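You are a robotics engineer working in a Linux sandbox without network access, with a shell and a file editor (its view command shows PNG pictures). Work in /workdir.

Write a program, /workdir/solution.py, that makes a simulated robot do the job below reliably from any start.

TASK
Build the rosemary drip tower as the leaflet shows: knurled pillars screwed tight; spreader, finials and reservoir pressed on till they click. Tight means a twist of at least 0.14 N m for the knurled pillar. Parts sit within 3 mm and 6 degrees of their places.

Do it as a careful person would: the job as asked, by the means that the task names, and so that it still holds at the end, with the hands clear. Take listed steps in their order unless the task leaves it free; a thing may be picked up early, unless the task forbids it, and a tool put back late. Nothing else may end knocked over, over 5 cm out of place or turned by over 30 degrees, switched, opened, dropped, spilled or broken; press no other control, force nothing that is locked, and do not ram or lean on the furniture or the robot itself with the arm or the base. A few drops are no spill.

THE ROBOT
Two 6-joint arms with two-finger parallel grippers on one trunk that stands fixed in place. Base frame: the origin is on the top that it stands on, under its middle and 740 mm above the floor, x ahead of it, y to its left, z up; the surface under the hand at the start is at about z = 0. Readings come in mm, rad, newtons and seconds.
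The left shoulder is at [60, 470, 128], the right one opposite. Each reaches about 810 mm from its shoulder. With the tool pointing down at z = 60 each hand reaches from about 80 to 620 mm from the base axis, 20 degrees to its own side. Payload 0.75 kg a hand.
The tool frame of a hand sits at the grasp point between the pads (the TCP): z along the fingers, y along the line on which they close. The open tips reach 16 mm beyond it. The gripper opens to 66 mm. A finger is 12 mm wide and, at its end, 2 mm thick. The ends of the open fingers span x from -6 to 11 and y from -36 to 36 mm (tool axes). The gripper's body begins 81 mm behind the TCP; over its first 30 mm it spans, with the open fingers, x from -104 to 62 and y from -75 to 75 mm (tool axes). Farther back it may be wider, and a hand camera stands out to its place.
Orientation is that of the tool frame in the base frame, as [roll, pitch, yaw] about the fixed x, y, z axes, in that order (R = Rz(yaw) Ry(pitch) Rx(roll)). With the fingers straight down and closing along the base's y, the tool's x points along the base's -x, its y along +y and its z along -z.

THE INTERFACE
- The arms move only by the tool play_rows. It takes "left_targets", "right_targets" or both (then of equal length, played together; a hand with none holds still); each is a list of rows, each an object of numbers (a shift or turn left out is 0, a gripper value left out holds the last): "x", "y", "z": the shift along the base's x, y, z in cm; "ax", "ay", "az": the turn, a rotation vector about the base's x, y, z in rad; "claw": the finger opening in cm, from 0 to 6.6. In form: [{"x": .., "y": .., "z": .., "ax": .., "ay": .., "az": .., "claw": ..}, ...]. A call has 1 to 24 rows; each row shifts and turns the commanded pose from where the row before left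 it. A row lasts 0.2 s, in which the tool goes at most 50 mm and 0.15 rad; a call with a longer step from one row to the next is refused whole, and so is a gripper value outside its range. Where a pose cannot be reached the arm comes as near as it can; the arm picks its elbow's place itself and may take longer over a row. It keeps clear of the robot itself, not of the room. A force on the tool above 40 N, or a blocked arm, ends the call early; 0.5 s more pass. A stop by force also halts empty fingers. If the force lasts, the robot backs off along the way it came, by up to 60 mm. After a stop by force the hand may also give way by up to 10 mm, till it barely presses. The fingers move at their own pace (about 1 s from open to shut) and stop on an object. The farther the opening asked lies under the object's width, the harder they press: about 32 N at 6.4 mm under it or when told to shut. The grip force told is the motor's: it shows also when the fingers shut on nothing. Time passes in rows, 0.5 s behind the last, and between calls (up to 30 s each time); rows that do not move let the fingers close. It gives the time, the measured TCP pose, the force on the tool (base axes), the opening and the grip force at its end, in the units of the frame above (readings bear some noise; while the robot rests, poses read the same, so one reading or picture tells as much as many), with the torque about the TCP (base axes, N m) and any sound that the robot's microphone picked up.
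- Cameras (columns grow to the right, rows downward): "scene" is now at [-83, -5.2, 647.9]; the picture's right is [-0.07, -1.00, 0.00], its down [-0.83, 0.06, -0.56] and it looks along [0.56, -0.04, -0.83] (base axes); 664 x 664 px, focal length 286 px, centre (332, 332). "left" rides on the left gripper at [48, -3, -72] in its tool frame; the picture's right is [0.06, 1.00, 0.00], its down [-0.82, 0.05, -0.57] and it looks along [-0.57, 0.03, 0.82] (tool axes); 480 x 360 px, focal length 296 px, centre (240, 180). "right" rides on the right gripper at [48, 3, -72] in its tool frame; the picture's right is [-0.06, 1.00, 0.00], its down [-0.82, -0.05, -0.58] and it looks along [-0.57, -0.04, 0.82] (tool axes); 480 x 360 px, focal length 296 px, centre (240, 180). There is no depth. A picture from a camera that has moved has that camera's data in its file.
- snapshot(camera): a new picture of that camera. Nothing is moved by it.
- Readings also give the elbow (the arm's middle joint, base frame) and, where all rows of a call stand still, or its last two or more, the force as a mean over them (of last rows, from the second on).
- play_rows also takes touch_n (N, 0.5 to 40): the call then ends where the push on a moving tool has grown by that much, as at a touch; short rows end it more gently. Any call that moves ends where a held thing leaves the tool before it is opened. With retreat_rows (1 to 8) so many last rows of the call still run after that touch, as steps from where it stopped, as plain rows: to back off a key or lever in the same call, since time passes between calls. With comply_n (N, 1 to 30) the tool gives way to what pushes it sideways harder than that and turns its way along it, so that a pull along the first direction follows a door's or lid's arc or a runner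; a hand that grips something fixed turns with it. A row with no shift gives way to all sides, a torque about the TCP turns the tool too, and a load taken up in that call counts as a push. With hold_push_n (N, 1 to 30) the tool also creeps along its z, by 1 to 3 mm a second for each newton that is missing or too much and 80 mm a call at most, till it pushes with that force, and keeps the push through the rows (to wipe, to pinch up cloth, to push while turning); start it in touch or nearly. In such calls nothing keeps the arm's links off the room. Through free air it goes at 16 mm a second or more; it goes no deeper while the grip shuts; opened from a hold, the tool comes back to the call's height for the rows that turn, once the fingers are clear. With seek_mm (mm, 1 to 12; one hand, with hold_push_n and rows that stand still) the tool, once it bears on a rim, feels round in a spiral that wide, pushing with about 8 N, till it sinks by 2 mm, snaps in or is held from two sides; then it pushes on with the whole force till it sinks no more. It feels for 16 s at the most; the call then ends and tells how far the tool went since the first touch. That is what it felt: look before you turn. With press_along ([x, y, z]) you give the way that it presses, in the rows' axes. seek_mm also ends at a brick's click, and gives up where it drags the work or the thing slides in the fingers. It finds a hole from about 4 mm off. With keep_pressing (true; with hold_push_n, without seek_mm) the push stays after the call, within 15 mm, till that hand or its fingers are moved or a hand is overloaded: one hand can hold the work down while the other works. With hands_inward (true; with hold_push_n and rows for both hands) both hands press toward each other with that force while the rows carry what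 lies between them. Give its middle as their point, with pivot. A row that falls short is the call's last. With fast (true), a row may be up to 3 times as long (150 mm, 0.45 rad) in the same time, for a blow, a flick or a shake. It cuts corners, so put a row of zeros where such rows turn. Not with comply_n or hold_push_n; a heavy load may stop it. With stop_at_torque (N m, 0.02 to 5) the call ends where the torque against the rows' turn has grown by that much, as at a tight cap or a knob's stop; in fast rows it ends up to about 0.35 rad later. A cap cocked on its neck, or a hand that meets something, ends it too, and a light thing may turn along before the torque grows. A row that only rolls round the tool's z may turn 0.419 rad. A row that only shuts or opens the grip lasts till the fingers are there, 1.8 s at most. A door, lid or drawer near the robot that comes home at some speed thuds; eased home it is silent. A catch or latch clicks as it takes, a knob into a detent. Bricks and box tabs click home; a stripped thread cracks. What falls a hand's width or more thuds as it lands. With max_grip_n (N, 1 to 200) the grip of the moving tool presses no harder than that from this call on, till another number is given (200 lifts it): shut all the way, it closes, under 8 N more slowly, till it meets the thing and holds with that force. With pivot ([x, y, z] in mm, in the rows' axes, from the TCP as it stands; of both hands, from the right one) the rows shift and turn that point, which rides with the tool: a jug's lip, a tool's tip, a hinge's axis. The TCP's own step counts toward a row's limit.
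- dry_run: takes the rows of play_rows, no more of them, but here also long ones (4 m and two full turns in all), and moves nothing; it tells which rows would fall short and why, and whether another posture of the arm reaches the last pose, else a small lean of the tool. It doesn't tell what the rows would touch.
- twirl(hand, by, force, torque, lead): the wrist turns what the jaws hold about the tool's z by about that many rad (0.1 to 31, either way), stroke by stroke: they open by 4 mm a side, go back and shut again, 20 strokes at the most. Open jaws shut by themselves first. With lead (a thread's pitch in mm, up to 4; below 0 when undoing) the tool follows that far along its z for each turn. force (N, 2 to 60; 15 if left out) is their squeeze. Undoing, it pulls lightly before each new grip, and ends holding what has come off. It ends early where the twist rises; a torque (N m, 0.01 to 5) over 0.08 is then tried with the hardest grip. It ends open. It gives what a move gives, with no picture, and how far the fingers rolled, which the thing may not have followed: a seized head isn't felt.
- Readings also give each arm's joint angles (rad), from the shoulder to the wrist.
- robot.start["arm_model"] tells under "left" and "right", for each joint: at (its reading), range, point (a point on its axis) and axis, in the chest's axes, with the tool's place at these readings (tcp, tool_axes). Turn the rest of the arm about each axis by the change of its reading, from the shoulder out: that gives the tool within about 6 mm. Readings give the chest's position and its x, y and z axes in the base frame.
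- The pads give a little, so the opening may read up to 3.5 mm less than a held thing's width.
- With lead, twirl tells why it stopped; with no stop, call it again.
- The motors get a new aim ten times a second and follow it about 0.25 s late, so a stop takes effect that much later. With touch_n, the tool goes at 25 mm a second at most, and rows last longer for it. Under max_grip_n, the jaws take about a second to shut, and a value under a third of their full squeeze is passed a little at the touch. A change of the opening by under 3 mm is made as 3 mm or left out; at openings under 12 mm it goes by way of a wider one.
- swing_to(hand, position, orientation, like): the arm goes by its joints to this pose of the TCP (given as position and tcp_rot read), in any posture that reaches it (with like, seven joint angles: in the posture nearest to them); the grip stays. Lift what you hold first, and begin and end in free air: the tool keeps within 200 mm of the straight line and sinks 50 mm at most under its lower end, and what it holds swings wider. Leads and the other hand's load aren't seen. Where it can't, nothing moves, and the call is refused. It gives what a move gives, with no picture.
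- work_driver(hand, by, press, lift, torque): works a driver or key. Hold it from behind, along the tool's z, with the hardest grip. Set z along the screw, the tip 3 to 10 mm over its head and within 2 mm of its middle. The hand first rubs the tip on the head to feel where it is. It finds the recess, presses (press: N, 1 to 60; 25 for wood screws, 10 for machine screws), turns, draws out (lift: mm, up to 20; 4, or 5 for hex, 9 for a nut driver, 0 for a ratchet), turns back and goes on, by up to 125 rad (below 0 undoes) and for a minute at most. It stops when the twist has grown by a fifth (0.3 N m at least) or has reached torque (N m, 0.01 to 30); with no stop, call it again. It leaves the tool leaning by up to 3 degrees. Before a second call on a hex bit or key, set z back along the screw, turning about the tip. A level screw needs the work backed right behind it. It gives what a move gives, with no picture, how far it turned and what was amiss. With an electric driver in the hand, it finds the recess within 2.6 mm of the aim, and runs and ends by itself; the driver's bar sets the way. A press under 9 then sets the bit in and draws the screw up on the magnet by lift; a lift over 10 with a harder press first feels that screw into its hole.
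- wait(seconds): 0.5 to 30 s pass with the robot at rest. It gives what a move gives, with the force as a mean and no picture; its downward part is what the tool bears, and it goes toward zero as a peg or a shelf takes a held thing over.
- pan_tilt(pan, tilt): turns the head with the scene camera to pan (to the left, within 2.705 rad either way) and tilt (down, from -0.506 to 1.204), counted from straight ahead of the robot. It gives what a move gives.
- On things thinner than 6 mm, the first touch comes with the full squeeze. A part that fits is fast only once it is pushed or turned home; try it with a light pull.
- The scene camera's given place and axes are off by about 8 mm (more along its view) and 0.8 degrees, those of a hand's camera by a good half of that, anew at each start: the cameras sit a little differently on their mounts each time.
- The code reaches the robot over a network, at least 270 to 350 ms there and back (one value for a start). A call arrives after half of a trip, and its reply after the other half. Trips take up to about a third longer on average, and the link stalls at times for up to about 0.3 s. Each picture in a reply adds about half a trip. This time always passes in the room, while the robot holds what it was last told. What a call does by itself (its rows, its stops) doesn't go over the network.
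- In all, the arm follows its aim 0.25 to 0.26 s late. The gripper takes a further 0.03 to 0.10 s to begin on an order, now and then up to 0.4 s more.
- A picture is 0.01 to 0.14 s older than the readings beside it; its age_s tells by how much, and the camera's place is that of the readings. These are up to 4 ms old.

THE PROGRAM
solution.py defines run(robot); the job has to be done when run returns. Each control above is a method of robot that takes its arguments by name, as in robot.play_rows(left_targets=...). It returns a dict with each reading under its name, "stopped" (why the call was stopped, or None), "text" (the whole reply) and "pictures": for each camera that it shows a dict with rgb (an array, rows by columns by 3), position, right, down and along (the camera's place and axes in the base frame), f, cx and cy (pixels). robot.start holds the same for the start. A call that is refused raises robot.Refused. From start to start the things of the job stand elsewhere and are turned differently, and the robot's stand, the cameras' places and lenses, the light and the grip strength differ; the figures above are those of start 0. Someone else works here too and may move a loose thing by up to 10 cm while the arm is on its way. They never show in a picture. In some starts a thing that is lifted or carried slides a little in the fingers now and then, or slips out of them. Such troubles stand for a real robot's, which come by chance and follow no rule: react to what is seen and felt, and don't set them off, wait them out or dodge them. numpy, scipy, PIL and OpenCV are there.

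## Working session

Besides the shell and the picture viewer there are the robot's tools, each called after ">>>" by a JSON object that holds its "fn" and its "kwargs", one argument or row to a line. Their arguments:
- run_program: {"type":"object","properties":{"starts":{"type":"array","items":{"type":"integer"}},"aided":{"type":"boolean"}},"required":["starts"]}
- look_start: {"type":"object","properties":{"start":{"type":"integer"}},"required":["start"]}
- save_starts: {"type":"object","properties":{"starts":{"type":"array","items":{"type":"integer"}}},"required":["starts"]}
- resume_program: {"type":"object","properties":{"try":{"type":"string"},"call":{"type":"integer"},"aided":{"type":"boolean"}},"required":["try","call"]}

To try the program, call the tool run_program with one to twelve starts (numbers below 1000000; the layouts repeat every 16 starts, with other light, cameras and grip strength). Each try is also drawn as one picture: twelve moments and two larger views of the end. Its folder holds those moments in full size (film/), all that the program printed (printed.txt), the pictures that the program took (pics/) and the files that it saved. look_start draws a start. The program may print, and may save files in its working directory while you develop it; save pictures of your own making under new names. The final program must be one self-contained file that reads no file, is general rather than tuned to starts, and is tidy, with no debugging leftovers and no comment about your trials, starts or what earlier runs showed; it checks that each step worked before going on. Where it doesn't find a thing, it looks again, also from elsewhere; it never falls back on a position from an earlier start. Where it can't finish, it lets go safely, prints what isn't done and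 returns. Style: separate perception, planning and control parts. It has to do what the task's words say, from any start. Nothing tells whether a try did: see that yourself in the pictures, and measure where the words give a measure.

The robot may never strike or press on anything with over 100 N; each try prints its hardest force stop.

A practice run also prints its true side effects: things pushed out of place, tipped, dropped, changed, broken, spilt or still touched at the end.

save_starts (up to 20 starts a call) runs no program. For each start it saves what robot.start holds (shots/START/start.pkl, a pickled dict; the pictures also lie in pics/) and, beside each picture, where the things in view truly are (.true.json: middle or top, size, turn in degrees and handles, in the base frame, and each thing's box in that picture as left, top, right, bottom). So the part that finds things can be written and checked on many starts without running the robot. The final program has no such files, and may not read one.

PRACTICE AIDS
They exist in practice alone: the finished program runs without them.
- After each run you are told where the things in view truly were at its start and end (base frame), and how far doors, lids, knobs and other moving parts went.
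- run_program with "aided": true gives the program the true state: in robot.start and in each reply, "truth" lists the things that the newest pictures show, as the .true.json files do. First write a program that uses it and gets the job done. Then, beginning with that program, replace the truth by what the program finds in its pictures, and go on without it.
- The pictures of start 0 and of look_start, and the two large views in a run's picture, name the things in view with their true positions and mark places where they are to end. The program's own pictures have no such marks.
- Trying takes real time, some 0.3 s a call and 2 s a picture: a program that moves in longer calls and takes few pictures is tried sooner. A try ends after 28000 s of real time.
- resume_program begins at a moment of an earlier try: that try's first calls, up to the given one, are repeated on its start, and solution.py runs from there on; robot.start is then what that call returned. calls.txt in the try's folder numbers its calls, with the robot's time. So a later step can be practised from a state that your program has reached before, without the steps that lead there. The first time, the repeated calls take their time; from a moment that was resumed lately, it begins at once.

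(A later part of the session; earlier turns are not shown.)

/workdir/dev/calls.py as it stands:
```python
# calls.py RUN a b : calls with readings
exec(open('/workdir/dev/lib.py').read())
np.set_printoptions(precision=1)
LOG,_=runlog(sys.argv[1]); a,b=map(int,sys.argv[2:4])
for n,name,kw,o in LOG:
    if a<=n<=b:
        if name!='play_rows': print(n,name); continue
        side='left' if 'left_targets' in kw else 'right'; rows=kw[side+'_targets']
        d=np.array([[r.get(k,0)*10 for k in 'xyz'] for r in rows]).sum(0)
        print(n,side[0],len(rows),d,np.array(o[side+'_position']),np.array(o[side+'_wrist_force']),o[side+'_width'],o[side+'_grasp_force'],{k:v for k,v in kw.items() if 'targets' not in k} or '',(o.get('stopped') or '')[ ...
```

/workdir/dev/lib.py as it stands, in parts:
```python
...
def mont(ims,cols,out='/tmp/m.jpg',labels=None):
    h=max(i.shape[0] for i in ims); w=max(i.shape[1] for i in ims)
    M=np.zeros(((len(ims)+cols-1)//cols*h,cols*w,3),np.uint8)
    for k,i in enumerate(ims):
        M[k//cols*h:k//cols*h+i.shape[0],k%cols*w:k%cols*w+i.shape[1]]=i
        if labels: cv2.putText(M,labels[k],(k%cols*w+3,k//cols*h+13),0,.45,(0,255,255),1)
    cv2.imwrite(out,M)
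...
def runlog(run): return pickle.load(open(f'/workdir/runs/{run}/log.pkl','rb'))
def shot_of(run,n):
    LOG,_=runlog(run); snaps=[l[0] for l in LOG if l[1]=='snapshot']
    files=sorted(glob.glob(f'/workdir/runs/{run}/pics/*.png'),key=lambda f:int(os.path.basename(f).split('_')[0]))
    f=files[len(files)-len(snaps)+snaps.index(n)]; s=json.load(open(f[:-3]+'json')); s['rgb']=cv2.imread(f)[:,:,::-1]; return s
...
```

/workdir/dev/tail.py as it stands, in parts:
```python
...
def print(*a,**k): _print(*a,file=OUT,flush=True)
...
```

```bash
cd /workdir; cat src/j_job.py
```

```text
class Arms(dict):
    """Both arms by their side; one works at a time."""

    @property
    def clicks(self):
        return sum(arm.clicks for arm in self.values())

    def park(self, but=None):
        for side, arm in self.items():
            if side != but and np.linalg.norm(difference(rest_pose(side), arm.hand.pose)) > 40:
                arm.travel(rest_pose(side))

    def call_on(self, side):
        self.park(but=side)
        return self[side]


# ======================================================================================
# Control: taking the cameras to where they can see
# ======================================================================================

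SURVEY_NEAR = [(inward * DEG, 260, 200, -25 * DEG) for inward in (-15, 22, 60, 97)]
SURVEY_FAR = [(inward * DEG, 390, 210, -10 * DEG) for inward in (82, 62, 42, 22, 2, -16)]
SECOND_SURVEY = [*[(inward * DEG, 290, 180, -8 * DEG, 65 * DEG) for inward in range(-30, 90, 28)],
                 *[(inward * DEG, 450, 160, 0, -40 * DEG) for inward in range(75, -10, -16)]]
BASE_VIEWS = [(0, -10 * DEG, 300), (50 * DEG, 5 * DEG, 230), (-50 * DEG, 5 * DEG, 230), (0, 32 * DEG, 270)]
CLOSE_VIEWS = [(-55 * DEG, 8 * DEG, 170), (0, -12 * DEG, 170), (55 * DEG, 8 * DEG, 170)]
SIDE_VIEWS = [(-45 * DEG, 22 * DEG, 150), (0, 30 * DEG, 150), (45 * DEG, 22 * DEG, 150)]
TOWER_VIEWS = [(0, 15 * DEG, 300), (35 * DEG, 15 * DEG, 300)]


class Scout:
    def __init__(self, arms, sight):
        self.arms, self.sight, self.world = arms, sight, sight.world

    def pictures_from(self, side, views):
        """Yields a picture from each view, taken higher up where something is in the way."""
        arm = self.arms.call_on(side)
        for view in views:
            try:
                arm.travel(clear_view(Room(self.world, arm.hand, FULLY_OPEN), view))
                if arm.hand.opening < FULLY_OPEN - 6:
                    arm.open_to(FULLY_OPEN)
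                yield self.sight.take(side)
            except Mishap as trouble:
                print(f"A view is left out: {trouble}.")

    def side_for(self, point):
        return min(SIDES, key=lambda side: abs(flat_distance(point, SHOULDER[side]) - 380))

    def pictures_of(self, point, views):
        side = self.side_for(point)
        lowest = max([45] + [body.shape.height for body in self.world.bodies if body.lost]) + 35
        pictures = list(self.pictures_from(side, [view_of(side, point, *view, lowest) for view in views]))
        self.sight.review(pictures)
        return pictures

    def glance_at_tower(self, side, base):
        """Sees where the tower stands now, for its base doesn't show from above the parts on it."""
        for picture in self.pictures_from(side, [view_of(side, base.middle + 25 * UP, *view, 120) for view in TOWER_VIEWS]):
            match = self.sight.study(picture, base, BASE_SLID)
            if match and match.support > FAINT:
                break

    def sweep(self, views):
        pictures = [picture for side in SIDES for picture in self.pictures_from(side, [sweep_view(side, *v) for v in views])]
        self.arms.park()
        pictures.append(self.sight.take("scene"))
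        self.sight.review(pictures)
        return pictures

    def overview(self):
        """A picture of the scene that shows the base, for which the head turns if need be."""
        self.arms.park()
        for pan, tilt in ((0, 1.1), (0.4, 0.9), (-0.4, 0.9), (0, 0.8)):
            picture = self.sight.take("scene")
            if base := self.sight.find_base(picture):
                return picture, base
            self.sight.turn_head(pan, tilt)
        raise Mishap("the tower's base is nowhere to be seen")

    def survey(self):
        """Finds the base and the parts, and learns the arms' errors on the way."""
        overview, base = self.overview()
        leaflet = self.sight.find_leaflet(overview)
        close, wide = [], []
        for side in SIDES:
            wide += self.pictures_from(side, [sweep_view(side, *view) for view in SURVEY_NEAR])
            close += self.pictures_from(side, [view_of(side, base.middle, *view, 150) for view in BASE_VIEWS])
            wide += self.pictures_from(side, [sweep_view(side, *view) for view in SURVEY_FAR])
        pictures = [*close, *wide, overview]
        self.sight.review(pictures)
        if leaflet:
            self.sight.track(overview, leaflet)
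        self.sight.take_stock(pictures)
        self.clear_doubts(pictures)
        return base

    def floors(self, kind):
        tops = [body.pose[2, 3] + body.shape.solids[0].high[2] for body in self.world.present()
                if body.root.kind == "base" and not body.shape.round]
        return list(dict.fromkeys([HOLDER_HEIGHTS.get(kind, 2), 2, *tops]))

    def inspect(self, body, point):
        """Takes a close look whether a lost body is near the point, and how it stands or lies."""
        pictures = self.pictures_of(point, BASE_VIEWS if body.shape.reach > 60 else CLOSE_VIEWS)
        floors = [floor for floor in self.floors(body.kind) if abs(point[2] - floor) < 70]
        found = self.sight.find(pictures, body.kind, floors, True, point) if pictures else []
        say("   inspect", body.kind, point, *[f"{s.middle} {tilt_of(s.pose) / DEG:.0f} {s.support:.2f}" for s in found[:2]])
        if found and found[0].support > SEEN - 0.06:
            T, spread = self.sight.settled(found[0])
            self.world.put(body, min(T @ spins(body.kind), key=lambda T: -T[:3, 0] @ body.pose[:3, 0]), spread)
            self.sight.review(pictures, [body])
            body.inspected = True
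        return not body.lost

    def search(self, body, earlier):
        """Looks for a lost body ever farther afield."""
        rounds = (lambda: earlier or self.pictures_of(body.middle * LEVEL, BASE_VIEWS[:3]),
                  lambda: self.sweep(SECOND_SURVEY), lambda: self.sweep(SURVEY_NEAR + SURVEY_FAR))
        for pictures in rounds:
            for sighting in self.sight.find(pictures(), body.kind, self.floors(body.kind), toppled=True)[:3]:
                if sighting.support > FAINT and self.inspect(body, sighting.middle):
                    return
        body.sought = True
        print(f"The {body.kind} is nowhere to be seen.")

    def clear_doubts(self, earlier=None):
        for body in self.world.bodies:
            if body.doubtful:
                body.lost, body.doubtful = True, False
                self.inspect(body, body.middle)
        for body in self.world.bodies:
            if body.lost and not body.sought:
                self.search(body, earlier)


# ======================================================================================
# Control: taking a part and fitting it
# ======================================================================================

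TIGHT, TAPS = 0.17, 16


class Fitter:
    """One arm at work, guided by its camera."""

    def __init__(self, arm, sight):
        self.arm, self.hand, self.sight, self.world = arm, arm.hand, sight, sight.world

    def expect(self, body, *slacks, least=GONE):
        """Brings the body's pose up to date from a new picture, which has to show it."""
        match = self.sight.look(self.arm.side, body, *slacks)
        if match and match.support < least:
            raise Mishap(f"the {body.kind} is not where it should be")

    def pick(self, body, carry):
        arm, grip = self.arm, inverse(body.pose) @ carry.pick
        arm.travel(backed(carry.pick, STAND_OFF))
        arm.open_to(carry.grip.opening)
        body.doubtful = True
        self.expect(body, PART_SLID)
        arm.glide(backed(body.pose @ grip, 28))
        self.expect(body, PART_SLID, least=GONE if body.inspected else SEEN - 0.1)
        arm.glide(backed(body.pose @ grip, 4), 6)
        arm.settle(body.pose @ grip, 1.0)
        arm.open_to(0, GENTLE_GRIPS.get(body.kind, FULL_GRIP))
        arm.await_fingers()
        say("  width", self.hand.opening, carry.grip.width, arm.miss(body.pose @ grip), arm.reply[f"{arm.side}_grasp_force"])
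        if not -4.5 < self.hand.opening - carry.grip.width < 2.5:
            raise Mishap(f"the fingers did not shut on the {body.kind}")
        self.world.grasp(body, self.hand)
        arm.load, body.doubtful = body, False
        arm.glide(raised(self.hand.pose, PICK_LIFT), 7)
        self.expect(body, ASKEW, FAR_ASKEW)

    def place(self, seat):
        arm, body, step = self.arm, self.arm.load, seat.step
        room = Room(self.world, self.hand, arm.release_opening, but=[body])
        cost, tool = best_stop(room, seat.pose @ spins(body.kind) @ inverse(body.local), seat.clearing, 35)
        if cost == np.inf:
            raise Mishap(f"the {body.kind} cannot be fitted as it is held")
        spin = inverse(seat.pose) @ tool @ body.local
        say("  place cost", round(cost, 1), self.hand.readings_for(tool))

        def goal():
            return seat.pose @ spin @ inverse(body.local)

        arm.travel(raised(goal(), seat.clearing + 12))
        self.expect(body, ASKEW, FAR_ASKEW)
        if seat.base.doubtful:
            raise Mishap("the tower is not where it should be")
        arm.glide(raised(goal(), seat.clearing))
        arm.glide(raised(goal(), step.depth + 7), 8)
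        height = self.insert(goal, seat)
        if step.count == 1:
            self.centre(body, seat.base)
        arm.let_go()
        self.world.put(body, raised(seat.pose, max(height, 0) * step.drags), SEATED, seat.carrier)
        self.world.loosen(body.root, JOSTLED)

    def insert(self, goal, seat):
        """Lowers the part onto its host and tells how high it stays. Where it lands on a rim, it tries a little aside."""
        arm, step, guess, drift = self.arm, seat.step, Guess(np.zeros(3)), np.zeros(3)
        level, engaged = step.depth - 1, step.depth - 3.5
        for tap in range(TAPS):
            self.expect(arm.load, ASKEW, FAR_ASKEW)
            aim = guess.best() - drift
            line = shifted(goal(), aim)
            arm.settle(raised(line, level + 3.5), 0.5, 1.0)
            reached = aim + arm.lower(line, engaged if step.drags or tap % 4 == 3 else 0)
            say("    tap", guess.best()[:2], reached)
            if reached[2] < (engaged - 1 if step.drags else min(1.8 + tap / 3, 0.4 * step.depth, 4)):
                return reached[2]
            if reached[2] < level - 2:
                guess = Guess(guess.best())
            guess.missed(reached)
            drift += 0.35 * (np.clip(reached - aim, -2, 2) * LEVEL - drift)
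            level = reached[2]
            arm.glide(raised(self.hand.pose, 4))
            self.world.loosen(seat.base, JOSTLED / 12)
        raise Mishap(f"the {arm.load.kind} does not go in")

    def centre(self, body, base):
        """Eases the part within its play toward the base's axis, so that the parts' offsets don't add up."""
        for _ in range(3):
            aside = (base.pose - body.pose)[:3, 3] * LEVEL
            say("    aside", aside[:2])
            if np.linalg.norm(aside) < 0.5:
                break
            self.arm.glide(shifted(self.hand.pose, unit(aside) * min(np.linalg.norm(aside), 1.5)))

    def set_down(self, tool):
        """Leaves the part on the table, going by feel."""
        arm, body = self.arm, self.arm.load
        arm.travel(raised(tool, PICK_LIFT))
        arm.glide(raised(tool, 12), 6)
        arm.lower(raised(tool, -1))
        body.doubtful = True
        arm.let_go()

    def withdraw(self):
        """Gets the hand clear and empty after a mishap."""
        arm, body = self.arm, self.arm.load
        arm.await_fingers()
        if body and self.hand.opening > 3:
            arm.glide(raised(self.hand.pose, 55 * (self.hand.pose[2, 3] < 330)), 5)
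            self.set_down(plan_set_down(self.world, self.hand, body))
        else:
            if body:
                body.lost = True
            arm.let_go()

    def press(self, body, tool, travel):
        """Pushes a part ever harder with the fingertips till it clicks, or rests after that travel; tells how far it went."""
        arm, clicks, sunk = self.arm, self.arm.clicks, -np.inf
        arm.travel(raised(body.pose @ tool, 22))
        self.sight.look(arm.side, body)
        arm.open_to(PRESSES[body.kind][0])
        line = upright(body.pose) @ tool
        arm.settle(raised(line, 8))
        line = shifted(line, arm.lower(raised(line, -travel)) * LEVEL)
        with expecting_stop("force"):
            for force in arm.push(line, range(6, 34, 3)):
                say("   press", force, arm.miss(line), arm.reply[f"{arm.side}_wrist_force"], round(travel, 1))
                before, sunk = sunk, -arm.height_above(line)
                if arm.clicks > clicks or travel - 0.3 < sunk < before + 0.3 or np.linalg.norm(arm.miss(line)) > travel + 5:
                    break
        arm.ease_off()
        arm.glide(raised(line, 22), 8)
        arm.open_to(FULLY_OPEN)
        self.world.loosen(body.root, JOSTLED)
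        return sunk

    def screw(self, pillar, grip):
        """Turns a pillar stroke by stroke, bearing on it so that the base stays, till the twist stops two strokes."""
        arm, hand, stops = self.arm, self.hand, 0
        arm.travel(backed(pillar.pose @ grip, STAND_OFF + 10))
        arm.open_to(40)
        for _ in range(9):
            self.sight.look(arm.side, pillar)
            arm.settle(upright(pillar.pose) @ grip, 0.8, 2)
            line, start = hand.pose, hand.q[5]
            arm.open_to(0)
            arm.bear(line, 12)
            stops = (stops + 1) * arm.twist(0.9 if stops else 2.8 - start, TIGHT)
            say("  stroke", round(hand.q[5] - start, 2), arm.miss(line), arm.reply[f"{arm.side}_torque"], arm.reply[f"{arm.side}_wrist_force"])
            pillar.local[2, 3] = max(pillar.local[2, 3] - THREAD_PITCH * (hand.q[5] - start) / (2 * np.pi), BASE_TOP)
            arm.ease_off()
            arm.open_to(40)
            self.world.loosen(pillar.root, JOSTLED)
            if stops == 2:
                return arm.glide(backed(hand.pose, 60), 10)
            arm.roll(start - hand.q[5])
        raise Mishap("the pillar does not get tight")


# ======================================================================================
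# The job
# ======================================================================================


ATTEMPTS = 8


class Job:
    def __init__(self, robot):
        self.robot, self.world = robot, World()
        self.sight = Sight(robot, self.world)
        self.arms = Arms({side: Arm(robot, self.world, hand) for side, hand in self.world.hands.items()})
        self.scout = Scout(self.arms, self.sight)
        self.at_work = Fitter(self.arms["left"], self.sight)
        self.tower, self.studs = {}, None

    def seat(self, step, number):
        hosts = self.tower[step.host]
        if step.count > len(hosts):
            return Seat(step, hosts, self.studs[number])
        return Seat(step, hosts if step.count < len(hosts) else [hosts[number]])

    def fitter(self, hand):
        self.at_work = Fitter(self.arms.call_on(hand.side), self.sight)
        return self.at_work

    def insist(self, action, *arguments):
        """Does an action; after a mishap it clears the hand, looks what has become of things and tries again."""
        mishap = None
        for _ in range(ATTEMPTS):
            try:
                if mishap:
                    self.at_work.withdraw()
                self.scout.clear_doubts()
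                return action(*arguments)
            except Mishap as trouble:
                mishap = trouble
                print(f"Trying again: {mishap}.")
        raise mishap

    def fetch(self, seat, shunned):
        """Picks up a part for the seat. One that no hand can take straight there is first moved to a handier spot."""
        kind = seat.step.kind
        loose = [body for body in self.world.all_of(kind) if not body.carrier and not body.lost]
        loose = [body for body in loose if seat.is_blocked_by(body)] or loose
        plans = [(carry, body) for body in loose
                 if (carry := plan_carry(self.world, body, body.pose, seat.pose, seat.clearing, shunned))]
        detours = plans or [(carry, body) for body in loose if (carry := plan_stopover(self.world, body, seat, shunned))]
        if not detours:
            shunned.clear()
            for body in self.world.all_of(kind):
                body.doubtful, body.sought = body in loose, False
            raise Mishap(f"no {kind} can be {'reached' if loose else 'found'}")
        carry, body = min(detours, key=lambda plan: plan[0].cost)
        say(body.kind, carry.hand.side, round(180 - tilt_of(carry.place) / DEG), "cost", round(carry.cost, 1), bool(plans))
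        shunned.append((carry.hand.side, carry.pick))
        self.fitter(carry.hand).pick(body, carry)
        if not plans:
            self.at_work.set_down(carry.place)
            raise Mishap(f"the {body.kind} had to be moved first")
        return body

    def bring(self, seat, shunned):
        body = self.fetch(seat, shunned)
        self.at_work.place(seat)
        self.check(body, seat)
        return body

    def check(self, body, seat):
        """Makes sure that a part sits in its seat; a first doubt is cleared up from other sides."""
        match = self.sight.look(self.at_work.arm.side, body, ASKEW)
        say("  seated", difference(body.pose, seat.pose)[:3], round(tilt_of(body.pose) / DEG, 1))
        if seat.holds(body) and match and match.support > GONE:
            return
        rivals = [body.pose] + [raised(seat.pose, height) for height in np.arange(0, seat.step.depth + 4, 10)]
        self.world.put(body, seat.pose, SEATED, seat.carrier)
        sighting = self.sight.reconsider(self.scout.pictures_of(body.middle, CLOSE_VIEWS), body, rivals)
        if sighting.support < GONE or not seat.holds(sighting):
            self.world.put(body, sighting.pose, ASKEW / 4)
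            body.doubtful = sighting.support < FAINT
            raise Mishap(f"the {body.kind} does not sit right")
        body.local[2, 3] += max(sighting.pose[2, 3] - body.pose[2, 3], 0)

    def press(self, body, travel):
        self.world.put(body, upright(body.pose), SEATED, body.carrier)
        hand, tool = plan_press(self.world, body)
        say("  press with", hand.side, round(180 - tilt_of(tool) / DEG))
        return self.fitter(hand).press(body, tool, travel)

    def click_home(self, body, seat, clicks):
        if self.arms.clicks == clicks:
            self.press(body, seat.step.travel + 4)
        if self.arms.clicks == clicks:
            raise Mishap(f"the {body.kind} did not click")
        body.local[2, 3] -= seat.step.travel

    def slide_home(self, body, seat):
        height = max(body.pose[2, 3] - seat.pose[2, 3], 0)
        sunk = self.press(body, height)
        body.local[2, 3] -= np.clip(sunk, -8, height)
        if sunk < height - 1.5:
            raise Mishap(f"the {body.kind} did not go home")

    def plug_home(self, body, seat):
        """A plug may stay askew till the full push lays its head flat."""
        self.press(body, max(body.pose[2, 3] - seat.pose[2, 3], 0) + 4)
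        self.world.put(body, seat.pose, SEATED, seat.carrier)
        sighting = self.sight.measure(self.scout.pictures_of(body.middle, SIDE_VIEWS), body)
        if sighting.support < GONE or tilt_of(sighting.pose) > 3.5 * DEG or sighting.pose[2, 3] > seat.pose[2, 3] + 1.2:
            body.local[2, 3] += max(sighting.pose[2, 3] - body.pose[2, 3], 0)
            raise Mishap(f"the {body.kind} does not sit flat")

    def screw_home(self, pillar):
        hand, grip = plan_twist(self.world, pillar)
        self.fitter(hand).screw(pillar, grip)

    def fit(self, step, number):
        seat, clicks = self.seat(step, number), self.arms.clicks
        self.insist(self.scout.glance_at_tower, self.at_work.arm.side, seat.base)
        body = self.insist(self.bring, seat, [])
        if step.fit == "screw":
            self.insist(self.screw_home, body)
        elif step.fit == "click":
            self.insist(self.click_home, body, seat, clicks)
        elif step.fit == "sleeve":
            self.insist(self.slide_home, body, seat)
        elif step.fit == "plug":
            self.insist(self.plug_home, body, seat)
        self.tower.setdefault(step.kind, []).append(body)

    def prepare(self):
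        """Looks around, and decides to begin with the stud that is farther from the pillars."""
        base = self.scout.survey()
        self.tower["base"], pillar = [base], self.world.all_of("knurled pillar")[0]
        self.studs = sorted((-SPAN, SPAN), key=lambda x: -flat_distance(apply(base.pose, (x, 0, 0)), pillar.middle))

    def build(self):
        self.prepare()
        for step in STEPS:
            for number in range(step.count):
                self.fit(step, number)

    def stand_down(self):
        """Leaves both hands empty and clear of the tower."""
        for action in (self.at_work.withdraw, self.arms.park):
            try:
                action()
            except Mishap as trouble:
                print(f"While standing down: {trouble}.")

    def do(self):
        try:
            self.build()
            self.insist(self.arms.park)
            print("The tower is built.")
        except Mishap as trouble:
            self.stand_down()
            missing = [step.kind for step in STEPS if len(self.tower.get(step.kind, ())) < step.count]
            print(f"Giving up: {trouble}. Not fitted: {', '.join(missing) or 'nothing'}.")


def run(robot):
    Job(robot).do()
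```

```bash
cd /workdir; grep -n -i -A12 "chamber" runs/029_start43/out.txt | sed -n 1,90p | cut -c1-220; ls runs/029_start43/looks | sort -n | tail -70 | tr '\n' ' '
```

```text
114:== chamber 0 call 470 cpu 53
115-    look 472 0.67/0.62 err [0. 0. 0.] tilt 0/0 z 0.0 dar85 pla88 pal86 knu65 knu65 bea77 sau64
116:chamber right 12 cost 2.8 True
117-    look 476 0.76/1.00 err [2.1 0.8 0.1] tilt 0/0 z 0.0 
118-    look 478 0.71/1.00 err [2.1 0.8 0.1] tilt 0/0 z 0.0 
119-  width 50.4 52.2 [-0.7  0.   1.2] 31.8
120-    look 486 0.67/0.79 err [2.1 0.7 0. ] tilt 0/0 z 32.0 
121:Trying DROP ('chamber', 0)
122-Trying again: left.
123:   inspect chamber [ 543.7 -299.8   30.5] [ 543.5 -299.6   30.7] 0 0.76 [ 543.5 -299.5   30.7] 0 0.76
124:chamber right 12 cost 2.9 True
125-    look 509 0.73/1.00 err [ 2.5 -0.1  0.1] tilt 0/0 z 0.0 noz73
126-    look 511 0.66/1.00 err [ 2.5 -0.   0.1] tilt 0/0 z 0.0 
127-  width 50.6 52.2 [0.5 0.5 1. ] 32.1
128-    look 518 0.67/0.80 err [2.  0.6 0. ] tilt 1/1 z 33.0 
129-  place cost 2.5 [ 1.3  0.4  1.4 -0.2  1.3  1.1]
130-   ! 519 [('stopped', 'stopped in row 8 (right hand): the held thing left the tool; the commanded pose is now the measured one'), ('heard', 'thud')]
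131-Trying again: stopped in row 8 (right hand): the held thing left the tool; the commanded pose is now the measured one.
132:   inspect chamber [ 511.2 -202.9   27.2] [ 497.6 -199.2   27. ] 0 0.00 [ 496.  -200.    50.6] 0 0.00
133:   inspect chamber [ 366.  -685.4   18.2] [ 358.2 -682.9   28.9] 0 0.00 [ 352.  -680.    50.6] 0 0.00
134:   inspect chamber [ 515.8 -198.1   44.2] [ 500.5 -195.1   24. ] 0 0.32 [ 496.  -200.    50.6] 0 0.00
135:   inspect chamber [ 509.9 -190.8   30.5] [ 497.4 -197.9   28.1] 0 0.00 [ 496.  -200.    50.6] 0 0.00
136:The chamber is nowhere to be seen.
137:Trying again: no chamber can be found.
138:   inspect chamber [ 510.5 -203.8   28.5] [ 497.5 -199.1   26.9] 0 0.00 [ 496.  -200.    50.6] 0 0.00
139:   inspect chamber [ 515.9 -194.7   44.9] [ 500.1 -194.5   24.2] 0 0.30 [ 496.  -200.    50.6] 0 0.00
140:   inspect chamber [ 513.1 -200.9   27.3] [ 498.  -199.    27.3] 0 0.00 [ 496.  -200.    50.6] 0 0.00
141:The chamber is nowhere to be seen.
142:Trying again: no chamber can be found.
143:   inspect chamber [ 515.  -202.5   23.7] [ 504.  -200.    33.2] 0 0.00 [ 496.  -200.    50.6] 0 0.00
144:   inspect chamber [ 516.3 -197.2   44.3] [ 498.6 -197.9   29.7] 0 0.00 [ 496.  -200.    50.6] 0 0.00
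145:The chamber is nowhere to be seen.
146:Trying again: no chamber can be found.
147:   inspect chamber [ 510.8 -201.9   27.3] [ 509.1 -201.3   25.4] 93 0.32 [ 496.  -200.    50.6] 0 0.00
148:   inspect chamber [ 514.8 -202.    21.2] [ 498.4 -199.    26. ] 0 0.00 [ 496.  -200.    50.6] 0 0.00
149:   inspect chamber [ 515.7 -197.8   44.4] [ 498.6 -198.    30.2] 0 0.00 [ 496.  -200.    50.6] 0 0.00
150:The chamber is nowhere to be seen.
151:Trying again: no chamber can be found.
152:   inspect chamber [ 510.9 -202.9   27.9] [ 509.1 -201.9   26.5] 92 0.32 [ 496.  -200.    50.6] 0 0.00
153:   inspect chamber [ 365.6 -685.6   18.7] [ 357.4 -682.8   28.6] 0 0.00 [ 352.  -680.    50.6] 0 0.00
154:   inspect chamber [ 516.6 -201.4   20.2] [ 498.2 -198.6   27. ] 0 0.00 [ 496.  -200.    50.6] 0 0.00
155:   inspect chamber [ 502.  -200.4   43.9] [ 500.  -200.    33.2] 0 0.00 [ 496.  -200.    50.6] 0 0.00
156:The chamber is nowhere to be seen.
157:Trying again: no chamber can be found.
158:   inspect chamber [ 510.9 -203.1   27.7] [ 497.2 -199.4   27.2] 0 0.00 [ 496.  -200.    50.6] 0 0.00
159:   inspect chamber [ 508.7 -204.8   29.7] [ 497.6 -199.1   27.3] 0 0.00 [ 496.  -200.    50.6] 0 0.00
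160:   inspect chamber [ 364.7 -685.7   18.8] [ 357.4 -683.1   30. ] 0 0.00 [ 352.  -680.    50.6] 0 0.00
161:   inspect chamber [ 516.3 -195.9   44.2] [ 499.2 -197.9   29.9] 0 0.00 [ 496.  -200.    50.6] 0 0.00
162:   inspect chamber [ 515.7 -201.8   19.7] [ 508.9 -201.8   26.6] 92 0.31 [ 496.  -200.    50.6] 0 0.00
163:The chamber is nowhere to be seen.
164:Trying again: no chamber can be found.
165:Giving up: no chamber can be found. Not fitted: chamber, filter, basket, spreader, plain pillar, pale shelf, finial, nozzle, ring, reservoir, lid, stopper.
166-END base[0 0] beak[-1 -1] shel[ 0 -1]
167:Giving up: no chamber can be found. Not fitted: chamber, filter, basket, spreader, plain pillar, pale shelf, finial, nozzle, ring, reservoir, lid, stopper.ls: cannot access 'runs/029_start43/looks': No such file or directory
```

```bash
cd /workdir; cat dev/lib.py; cat dev/v.py; cat src/g_sight.py
```

```text
import os; os.environ['OPENBLAS_NUM_THREADS']='1'
import sys,pickle,glob,time
for f in sorted(glob.glob('/workdir/src/*.py')): exec(compile(open(f).read(),f,'exec'))
np.set_printoptions(precision=2,suppress=True,linewidth=190)
NAMES={'tower base':'base','drip saucer':'saucer','herb chamber':'chamber','stem filter':'filter','rosemary basket':'basket','drip nozzle':'nozzle','sealing ring':'ring','reservoir lid':'lid','vent stopper':'stopper','spreader disc':'spreader'}
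def readpose(o,side):
    r,p,y=o[side+'_tcp_rot']; return pose(o[side+'_position'],rot_z(y)@rot_y(p)@rot_x(r))
def truepose(t): return pose([*t['centre'][:2],t['foot_top_z'][0]],rot_z(t['yaw']*DEG))
def draw(pic,items,size=None,pad=10,sc=2,crop=True,screens=()):
    U=[Outline.of(pic,sh,T,[i for i in [*items,*screens] if i[1] is not T]).pixels for sh,T in items]; U=np.vstack(U) if U else np.zeros((0,2))
    lo,hi=(np.maximum(U.min(0)-pad,0).astype(int),(U.max(0)+pad).astype(int)) if crop and len(U) else (np.zeros(2,int),pic.size)
    im=pic.rgb[:,:,::-1].copy(); im[(cv2.morphologyEx(pic.covered,cv2.MORPH_GRADIENT,np.ones((2,2)))>0)]=(255,200,0); im=im[lo[1]:hi[1],lo[0]:hi[0]]
    if size: sc=size/max(im.shape[:2])
    im=cv2.resize(im,None,fx=sc,fy=sc,interpolation=cv2.INTER_CUBIC)
    for p in (U-lo+.5)*sc-.5: cv2.circle(im,(int(p[0]*8),int(p[1]*8)),6,(255,0,255),-1,cv2.LINE_AA,3)
    return im[::-1,::-1].copy() if pic.size[0]==480 else im
def mont(ims,cols,out='/tmp/m.jpg',labels=None):
    h=max(i.shape[0] for i in ims); w=max(i.shape[1] for i in ims)
    M=np.zeros(((len(ims)+cols-1)//cols*h,cols*w,3),np.uint8)
    for k,i in enumerate(ims):
        M[k//cols*h:k//cols*h+i.shape[0],k%cols*w:k%cols*w+i.shape[1]]=i
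        if labels: cv2.putText(M,labels[k],(k%cols*w+3,k//cols*h+13),0,.45,(0,255,255),1)
    cv2.imwrite(out,M)
class Un(pickle.Unpickler):
    robot=None
    def persistent_load(s,p): return s.robot if p[0]=='robot' else SHAPES[p[1]] if p[0]=='shape' else globals()[p[1]]
def thaw(path): return Un(open(f'/workdir/runs/{path}.pkl','rb')).load()
import json
@functools.cache
def runlog(run): return pickle.load(open(f'/workdir/runs/{run}/log.pkl','rb'))
def shot_of(run,n):
    LOG,_=runlog(run); snaps=[l[0] for l in LOG if l[1]=='snapshot']
    files=sorted(glob.glob(f'/workdir/runs/{run}/pics/*.png'),key=lambda f:int(os.path.basename(f).split('_')[0]))
    f=files[len(files)-len(snaps)+snaps.index(n)]; s=json.load(open(f[:-3]+'json')); s['rgb']=cv2.imread(f)[:,:,::-1]; return s
def look_of(run,n):
    L=[l for l in runlog(run)[1] if l['n']==n][0]; p=Picture(shot_of(run,n),L['wood']); p.pose=L['mount']
    for f in finger_points(FINGER_COVER,L['opening']): p.cover(f)
    p.pose=L['cam']; return L,p
class Replay:
    def __init__(s,run,n): s.run,s.n=run,n
    def snapshot(s,camera): return {'pictures':{camera:shot_of(s.run,s.n)}}
def sight_at(run,n):
    Un.robot=Replay(run,n); return thaw(f'{run}/looks/{n}')
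# v.py run [-f full picture] [-r raw too] n n n : look pictures with believed outlines -> /tmp/m.jpg
exec(open('/workdir/dev/lib.py').read())
a=sys.argv[1:]; full='-f' in a; raw='-r' in a; a=[x for x in a if x[0]!='-']; ims=[]; labels=[]; run=None
for x in a:
    if '_' in x: run=x; continue
    L,p=look_of(run,int(x)); B=[(SHAPES[k],T) for k,T,lost in L['bodies']]; kinds=[k for k,T,lost in L['bodies']]
    near=[b for b,k in zip(B,L['bodies']) if k[0] in (*SEARCH_ORDER,'base') and not k[2] and 20<p.depth(apply(b[1],b[0].middle))<400]
    if full: ims.append(draw(p,near,crop=False,sc=1.3))
    else:
        ims.append(draw(p,[B[L['focus']]],size=400,pad=25,screens=near))
    labels.append(f'{x} {kinds[L["focus"]]}')
    if raw: ims.append(cv2.resize(p.rgb[::-1,::-1,::-1],None,fx=1.3,fy=1.3) if full else cv2.resize(p.rgb[::-1,::-1,::-1],(400,300))); labels.append('')
mont(ims,min(len(ims),2 if full else 4),labels=labels)
# ======================================================================================
# Perception: keeping the world in step with the pictures
# ======================================================================================

SURE, SEEN, FAINT, GONE = 0.6, 0.52, 0.36, 0.28
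HEAD_DOUBT, SEATED = covariance(9, 9, 0.015, 0.015), covariance(0.7, 0.4, 0.004, 0.004)
# By how much things may have moved since they were last seen.
JOSTLED, BASE_SLID, PART_SLID = covariance(1.5, 0, 0, 0.015), covariance(4, 0, 0, 0.05), covariance(6, 1, 0.01, 0.05)
ASKEW, FAR_ASKEW = covariance(2, 3, 0.08, 0.03), covariance(5, 7, 0.25, 0.05)
SEARCH_ORDER = ("dark shelf", "pale shelf", "plain pillar", "plain pillar", "knurled pillar", "knurled pillar",
                "stopper", "nozzle", "basket", "reservoir", "chamber", "beaker", "saucer", "lid", "ring",
                "finial", "finial", "spreader", "filter")
# Where the parts stand in their holders.
HOLDER_PLACES = {"board": [("plain pillar", 75, -70), ("plain pillar", 0, -70),
                           ("knurled pillar", 75, 0), ("knurled pillar", 75, 70)],
                 "rack": [("nozzle", 0, 0), ("stopper", 60, 0)],
                 "rails": [("dark shelf", 0, 0), ("pale shelf", 0, 76)]}


def slipped_poses(body):
    """Where a held part may be after it slid or swung between the pads."""
    tool = body.carrier.pose
    slid = [raised(body.pose, height) for height in (-7, -14, -21, 7, 14)]
    return slid + [tool @ pose(R=rot_y(a * DEG)) @ inverse(tool) @ body.pose for a in (-15, 15, -30, 30, -45, 45)]


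class Sight:
    def __init__(self, robot, world):
        self.robot, self.world = robot, world
        self.wood = dict.fromkeys((*SIDES, "scene"), WOOD)
        self.mounts = {side: [] for side in SIDES}
        self.told_mounts = {side: inverse(Picture(robot.start["pictures"][side], WOOD).pose) @ read_pose(robot.start, side)
                            for side in SIDES}
        self.head = world.add("head", Picture(robot.start["pictures"]["scene"], WOOD).pose, HEAD_DOUBT)
        self.head.mount = np.eye(4)
        world.add("pole", np.eye(4), 0)
        for side in SIDES:
            world.add("arm stand", pose(SHOULDER[side] * LEVEL), 0)

    def turn_head(self, pan, tilt):
        self.robot.pan_tilt(pan=pan, tilt=tilt)
        self.world.put(self.head, Picture(self.robot.snapshot(camera="scene")["pictures"]["scene"], WOOD).pose, HEAD_DOUBT)

    def take(self, camera):
        shot = self.robot.snapshot(camera=camera)["pictures"][camera]
        self.wood[camera] = wood_colour(shot["rgb"], self.wood[camera])
        picture = Picture(shot, self.wood[camera])
        picture.holder = self.world.hands.get(camera, self.head)
        if camera in SIDES:
            self.note_fingers(picture, picture.holder)
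        picture.pose = picture.holder.pose @ picture.holder.mount
        return picture

    def note_fingers(self, picture, hand):
        """The first pictures of the open fingers tell how the camera sits on the hand."""
        self.world.move_hand(hand, joints_for(hand.side, picture.pose @ self.told_mounts[hand.side]))
        picture.q, mounts = hand.q, self.mounts[hand.side]
        if len(mounts) < 9 and (match := match_fingers(picture, forward(hand.side, hand.q), hand.opening)):
            mounts.append(inverse(match.pose) @ picture.pose)
            hand.mount = nudged(mounts[0], np.median([difference(mount, mounts[0]) for mount in mounts], 0))
        picture.pose = hand.mount
        for finger in finger_points(FINGER_COVER, hand.opening):
            picture.cover(finger)

    def match(self, picture, body, start, slack=0):
        picture.pose = picture.holder.pose @ picture.holder.mount
        M = lever(np.eye(3), body.pose[:3, 3] - body.middle)
        spread = self.world.doubt(body, picture.holder) + M @ (slack + np.zeros((6, 6))) @ M.T
        return match_shape(picture, body.shape, start, spread,
                           self.world.screens(picture, body.middle, body.shape.reach, body))

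    def track(self, picture, body, *slacks):
        """Learns from the body's match. It also tries whether the body has moved by as much as each slack."""
        match, change = self.match(picture, body, body.pose), None
        guesses = [(body.pose, slack) for slack in slacks]
        if slacks and body.carrier is picture.holder and match and match.support < SEEN:
            guesses += [(T, ASKEW) for T in slipped_poses(body)]
        for start, slack in guesses if match else ():
            moved = self.match(picture, body, start, slack)
            if moved and moved.share > 0.35 and moved.support > max(SEEN - 0.08, match.support + (0.03 if change else 0.08)):
                match, change = moved, (start, slack)
        if change:
            body.local = inverse(body.frame) @ change[0]
            self.world.loosen(body, change[1], pose(body.middle))
        if match and match.support > SEEN - 0.16 * match.share and match.count >= 20:
            self.world.learn_match(body, picture.holder, match)
            picture.pose = picture.holder.pose @ picture.holder.mount
        return match

    def in_view(self, picture, farthest):
        """The kit's parts that may show in a picture, those that look largest first."""
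        rated = []
        for body in self.world.present():
            depth = picture.depth(body.middle)
            size = picture.focal * body.shape.reach / depth
            inside = np.all(abs(picture.project(body.middle) - picture.centre) < picture.size / 2 + size / 2)
            if body.kind in (*SEARCH_ORDER, "base") and 30 < depth < farthest and inside:
                rated.append((size, body))
        return [body for _, body in sorted(rated, key=lambda pair: -pair[0])]

    def review(self, pictures, bodies=None):
        """Learns from pictures that were taken earlier."""
        now = {hand: hand.q for hand in self.world.hands.values()}
        for picture in pictures:
            if picture.holder in now:
                self.world.move_hand(picture.holder, picture.q)
            picture.pose = picture.holder.pose @ picture.holder.mount
            for body in self.in_view(picture, 520 if picture.holder in now else 1000):
                if bodies is None or body in bodies:
                    self.track(picture, body)
        for hand, q in now.items():
            self.world.move_hand(hand, q)

    def look(self, side, focus, *slacks):
        return self.study(self.take(side), focus, *slacks)

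    def study(self, picture, focus, *slacks):
        """Learns from a fresh picture, and gives the match of the body in focus.

        Other things on the table that ought to show well and don't become doubtful.
        """
        for body in [body for body in self.in_view(picture, 400) if body is not focus][:7]:
            match = self.track(picture, body, *[BASE_SLID] * (body.kind == "base"))
            if match and match.count > (40 if match.share > 0.6 else 65) and match.support < GONE / 2 and not body.carrier:
                body.doubtful = True
        return self.track(picture, focus, *slacks)

    def find(self, pictures, kind, floors, toppled=False, near=None):
        """The sightings of a kind at places that no known thing takes, the best first."""
        spots = []
        for floor in floors:
            places = (T for T in likely_places(self.world, pictures, kind, floor)
                      if near is None or flat_distance(T[:3, 3], near) < 45)
            spots += [T for T in itertools.islice(places, 5 if toppled else 8)
                      if not any(np.linalg.norm((T - spot)[:3, 3]) < 9 for spot in spots)]
        found = [sighting_at(self.world, pictures, kind, spot, toppled) for spot in spots]
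        return sorted((s for s in found if not any(clashes(s, body) for body in self.world.present())),
                      key=lambda sighting: -sighting.support)

    def reconsider(self, pictures, body, rivals):
        """The sighting that the pictures support best: at the body's own pose, or else near a rival pose."""
        views = best_views(self.world, pictures, body.middle, body.shape.reach, body)
        own = weigh(views, body.kind, body.pose, SEATED)
        others = [weigh(views, body.kind, T, FAR_ASKEW) for T in rivals]
        say("  reconsider", *[f"{s.support:.2f} {difference(s.pose, body.pose)[:3]} {tilt_of(s.pose) / DEG:.0f}" for s in [own, *others]])
        return max([own, *others], key=lambda sighting: sighting.support + 0.06 * (sighting is own))

    def measure(self, pictures, body):
        """The body's pose as these pictures alone have it."""
        views = best_views(self.world, pictures, body.middle, body.shape.reach, body)
        sighting = body
        for _ in range(2):
            sighting = weigh(views, body.kind, sighting.pose, ASKEW)
            say("  lean", len(views), round(sighting.support, 2), sighting.pose[:2, 2] / DEG, difference(sighting.pose, body.pose)[:3], [t["tilt"] for t in self.robot.last.get("truth") or [] if "stopper" in t["name"]])
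        return sighting

    def find_base(self, picture):
        found = self.find([picture], "base", [0])
        if found and found[0].support > FAINT:
            T = found[0].pose
            return self.world.add("base", pose(T[:3, 3] * LEVEL, rot_z(heading_of(T[:, 0]))), covariance(12, 0, 0, 0.03))

    def find_leaflet(self, picture):
        """The leaflet is the sheet of paper nearest to straight ahead; its lower edge rests on the table."""
        paper = cv2.morphologyEx(np.uint8(likeness(picture.rgb, "paper") > 0.5), cv2.MORPH_CLOSE, np.ones((3, 3)))
        paper = cv2.morphologyEx(np.uint8(ndimage.binary_fill_holes(paper)), cv2.MORPH_OPEN, np.ones((25, 25)))
        feet = []
        for contour in cv2.findContours(paper, cv2.RETR_EXTERNAL, cv2.CHAIN_APPROX_NONE)[0]:
            middle = picture.on_level(contour[:, 0].mean(0), 135)
            if cv2.contourArea(contour) > 4000 and middle[0] > 300:
                feet.append((middle[0] - 78, middle[1], 0))
        if feet:
            T = pose(min(feet, key=lambda foot: abs(foot[1])), rot_y(30 * DEG))
            match = match_shape(picture, SHAPES["leaflet"], T, covariance(25, 1, 0.01, 0.02))
            return self.world.add("leaflet", match.pose if match else T, covariance(12, 1, 0.01, 0.02))

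    def add_holders(self):
        """Puts each holder under those of its parts that have been found."""
        for holder, places in HOLDER_PLACES.items():
            pairs = [(np.array([x, y, 0]), body.pose[:3, 3] * LEVEL)
                     for kind, x, y in places for body in self.world.all_of(kind)]
            guesses = [pose(there, rot_z(heading_of(yonder - there) - heading_of(b - a))) @ pose(-a)
                       for (a, there), (b, yonder) in itertools.combinations(pairs, 2)
                       if flat_distance(a, b) > 1 and abs(flat_distance(a, b) - flat_distance(there, yonder)) < 6]
            if guesses and not self.world.all_of(holder):
                self.world.add(holder, min(guesses, key=lambda T: sum(min(flat_distance(apply(T, a), there), 10)
                                                                      for a, there in pairs)), 0)

    def take_stock(self, pictures):
        """Adds all parts to the world; those that no picture shows well count as lost."""
        missed = []
        for kinds in (SEARCH_ORDER[:8], SEARCH_ORDER[8:]):
            new = []
            for kind in kinds:
                found = self.find(pictures, kind, [HOLDER_HEIGHTS.get(kind, 2)])
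                if found and found[0].support > SEEN:
                    new.append(self.world.add(kind, *self.settled(found[0])))
                    new[-1].doubtful = found[0].support < SURE or self.world.doubt(new[-1])[2, 2] > 0.5
                else:
                    missed.append(kind)
            self.review(pictures, new)
            self.add_holders()
        for kind in missed:
            self.world.add(kind, np.eye(4), 0).lost = True

    def settled(self, sighting):
        """The pose and covariance of a sighted part, stood on the floor that it is about level with."""
        T, shape = sighting.pose, SHAPES[sighting.kind]
        floors = self.world.floors(sighting.kind, sighting.middle)
        if tilt_of(T) < 9 * DEG:
            T = upright(pose(sighting.middle, T[:3, :3])) @ pose(-shape.middle)
        rises = floors - min(apply(T, solid.corners)[:, 2].min() for solid in shape.solids)
        rise, level = rises[abs(rises).argmin()], tilt_of(T) < 0.01
        rests = abs(rise) < 5
        return raised(T, rise * rests), covariance(4, (0.2 if level else 1) if rests else 3, 0.002 if level else 0.08,
                                                   0 if level and shape.round else 0.08)
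```

```bash
cd /workdir; ls runs/029_start43 | head -30 | tr '\n' ' '; python3 dev/calls.py 029_start43 518 600 | cut -c1-110 | grep snapshot | tr '\n' ';' | cut -c1-2500; cat dev/tail.py; cat dev/x3.py; cat dev/x2.py
```

```text
calls.txt ck123.pkl ck181.pkl ck319.pkl ck423.pkl ck470.pkl ck85.pkl film film.png log.pkl out.txt pics printed.txt solution.py 518 snapshot;526 snapshot;528 snapshot;530 snapshot;532 snapshot;534 snapshot;536 snapshot;539 snapshot;541 snapshot;543 snapshot;545 snapshot;547 snapshot;549 snapshot;551 snapshot;553 snapshot;555 snapshot;557 snapshot;559 snapshot;562 snapshot;564 snapshot;566 snapshot;568 snapshot;570 snapshot;572 snapshot;574 snapshot;576 snapshot;578 snapshot;580 snapshot;582 snapshot;584 snapshot;586 snapshot;588 snapshot;590 snapshot;593 snapshot;595 snapshot;597 snapshot;599 snapshot;

# ---- dev harness ----
import pickle, time, os, traceback, copy, types
np.set_printoptions(precision=1,suppress=True,linewidth=190)
NAMES={'tower base':'base','drip saucer':'saucer','herb chamber':'chamber','stem filter':'filter','rosemary basket':'basket','drip nozzle':'nozzle','sealing ring':'ring','reservoir lid':'lid','vent stopper':'stopper','spreader disc':'spreader'}
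LOG=[]; LOOKS=[]
_print=print; OUT=open('out.txt','w')
def print(*a,**k): _print(*a,file=OUT,flush=True)
say=print
class Spy:
    def __init__(s,r): s.r=r; s.start=r.start; s.Refused=r.Refused; s.n=0
    def __getattr__(s,name):
        def call(**kw):
            o=getattr(s.r,name)(**kw); s.n+=1; s.last=o
            LOG.append((s.n,name,kw,{k:v for k,v in o.items() if k not in('pictures','text') and not k.startswith(('chest','head')) and (k!='truth' or name=='snapshot')}))
            ex=[(k,v) for k,v in o.items() if v is not None and not k.startswith(('left_','right_','chest','head','clock','text','pictures','truth','left joints','right joints','arm_model','stopped in','taken','stops so'))]
            if ex: print('   !',s.n,str(ex)[:260],flush=True)
            return o
        return call
class Pk(pickle.Pickler):
    def persistent_id(s,o):
        if isinstance(o,Spy): return ('robot',)
        if isinstance(o,Shape): return ('shape',[k for k in SHAPES if SHAPES[k] is o][0])
        if isinstance(o,type) and globals().get(o.__name__) is o and o.__module__==Spy.__module__: return ('class',o.__name__)
class Un(pickle.Unpickler):
    def persistent_load(s,p): return s.robot if p[0]=='robot' else SHAPES[p[1]] if p[0]=='shape' else globals()[p[1]]
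import io
def frozen(o):
    f=io.BytesIO(); Pk(f).dump(o); return f.getvalue()
_look,_track,_take=Sight.study,Sight.track,Sight.take
def take(s,camera):
    s.seen=[]; global BEFORE; BEFORE=frozen(s) if KEEP else None; p=_take(s,camera); p.n=s.robot.n; return p
def track(s,picture,body,*a,**k):
    m=_track(s,picture,body,*a,**k); s.seen.append((s.world.bodies.index(body),m and (m.support,m.share,m.count))); return m
def look(s,pic,focus,*a,**k):
    before=BEFORE; n=s.robot.n; side=pic.holder.side
    r=_look(s,pic,focus,*a,**k); W=s.world; h=W.hands[side]; truth=s.robot.last.get('truth')
    LOOKS.append(dict(n=n,side=side,focus=W.bodies.index(focus),cam=h.pose@h.mount,mount=h.mount,tool=h.pose,opening=h.opening,wood=s.wood[side],bodies=[(b.kind,b.pose,b.lost) for b in W.bodies],seen=s.seen,truth=truth))
    if KEEP: os.makedirs('looks',exist_ok=True); open(f'looks/{n}.pkl','wb').write(before)
    m=dict(s.seen).get(W.bodies.index(focus)); txt=''
    e0=[W.all_of('base')[0].middle-t['centre'] for t in truth or [] if t['name']=='tower base']; s.e0=e0[0] if e0 else getattr(s,'e0',0)
    for b in [focus]:
        T=[t for t in truth or [] if NAMES.get(t['name'],t['name'])==b.kind]
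        if T:
            t=min(T,key=lambda t:np.linalg.norm(b.middle-t['centre']))
            if np.linalg.norm(b.middle-t['centre'])<60 or len(W.all_of(b.kind))==1: txt+=f"err {b.middle-t['centre']-s.e0} tilt {tilt_of(b.pose)/DEG:.0f}/{t['tilt']} z {t['foot_top_z'][0]}"
    print('    look',n,'%.2f/%.2f'%m[:2] if m else None,txt,' '.join('%s%d'%(W.bodies[i].kind[:3],100*m[0]) for i,m in s.seen[:-1] if m),flush=True)
    return r
Sight.study,Sight.track,Sight.take=look,track,take
_fit=Job.fit
def fit(s,step,number):
    if len(s.tower.get(step.kind,[]))>number: return
    if STOP and step.kind==STOP: raise SystemExit
    open(f'ck{s.robot.n}.pkl','wb').write(frozen(s)); print(f'== {step.kind} {number} call {s.robot.n} cpu {time.process_time():.0f}',flush=True)
    return _fit(s,step,number)
Job.fit=fit
_prep=Job.prepare
Job.prepare=lambda s: s.tower or _prep(s)
def run(robot):
    cv2.setNumThreads(1); spy=Spy(robot); LOG.append((0,'start',{},{k:v for k,v in robot.start.items() if k!='pictures'}))
    try:
        if RESUME:
            u=Un(open(RESUME,'rb')); u.robot=spy; job=u.load(); spy.n=int(RESUME.split('ck')[-1][:-4])
            job.at_work=Fitter(job.arms['left'],job.sight)
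        else: job=Job(spy)
        globals().get('experiment',Job.do)(job)
    except SystemExit: pass
    except BaseException: print(traceback.format_exc()); _print(traceback.format_exc()[-300:])
    pickle.dump((LOG,LOOKS),open('log.pkl','wb')); _print('cpu',round(time.process_time()),'calls',spy.n,(' \n'+open('out.txt').read()).splitlines()[-1][:110])
_do=Job.do
def do(s):
    _do(s); last={}
    for T in [o['truth'] for n,name,kw,o in LOG if o.get('truth')][-8:]+[s.robot.snapshot(camera='scene').get('truth') or []]:
        for t in T: last[t['name']]=t
    if 'tower base' in last:
        b=np.array(last['tower base']['centre']); l=open('out.txt').read().splitlines()[-1]
        print('END',' '.join('%s%s%s'%(k.split()[-1][:4],(np.array(t['centre'])-b)[:2].astype(int),'/%d'%t['tilt'] if t['tilt'] else '') for k,t in last.items() if np.hypot(*(np.array(t['centre'])-b)[:2])<20)); print(l)
Job.do=do
# recovery test: lets go of every third part once, early in its carry
def experiment(job):
    import zlib
    k0=int(os.path.basename(os.getcwd()).split('start')[1]); order=[(s.kind,n) for s in STEPS for n in range(s.count)]
    todo={o for i,o in enumerate(order) if (i+k0)%DROP_EVERY==0}; _place=Fitter.place
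    def place(s,seat):
        key=(seat.step.kind,len(job.tower.get(seat.step.kind,[])))
        if key in todo:
            todo.discard(key); a=s.arm; print('Trying DROP',key)
            a.glide(raised(a.hand.pose,25)); v=unit((seat.pose-a.hand.pose)[:3,3]*LEVEL)*.6
            w=a.release_opening/10
            try: a.send([dict(x=v[0],y=v[1],z=.3,claw=w)]*3,a.hand.q)
            except Mishap: pass
            a.lead*=0; a.open_to(0); raise Mishap('left')
        return _place(s,seat)
    Fitter.place=place; job.do()
DROP_EVERY=3
def experiment(job):
    for a in job.arms.values(): a.note(job.robot.start); a.lead*=0
    seat=job.seat(STEPS[-1],0); body=job.world.all_of('stopper')[0]; job.world.put(body,seat.pose,SEATED,seat.carrier); job.world.loosen(seat.base,JOSTLED)
    for views in (SIDE_VIEWS,[(-50*DEG,35*DEG,120),(0,40*DEG,120),(50*DEG,35*DEG,120)]):
        job.sight.measure(job.scout.pictures_of(body.middle,views),body)
    job.insist(job.plug_home,body,seat)
    job.sight.measure(job.scout.pictures_of(body.middle,views),body)
```

```bash
cd /workdir; cat > /tmp/q.py <<'E'
exec(open('/workdir/dev/lib.py').read())
ims=[cv2.resize(shot_of('029_start43',n)['rgb'][::-1,::-1,::-1][60:300,110:370],None,fx=2,fy=2,interpolation=cv2.INTER_CUBIC) for n in (532,534,536)]
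mont(ims,3)
LOG,_=runlog('029_start43')
for l in LOG:
    if l[0]==534: print([t for t in l[3]['truth'] if 'chamber' in t['name']])
E
python3 /tmp/q.py
```

```text
[{'name': 'herb chamber', 'centre': [506.0, -202.0, 29.0], 'size': [52.0, 52.0, 62.0], 'yaw': 58.0, 'tilt': 36, 'foot_top_z': [-14.0, 71.0]}]
```

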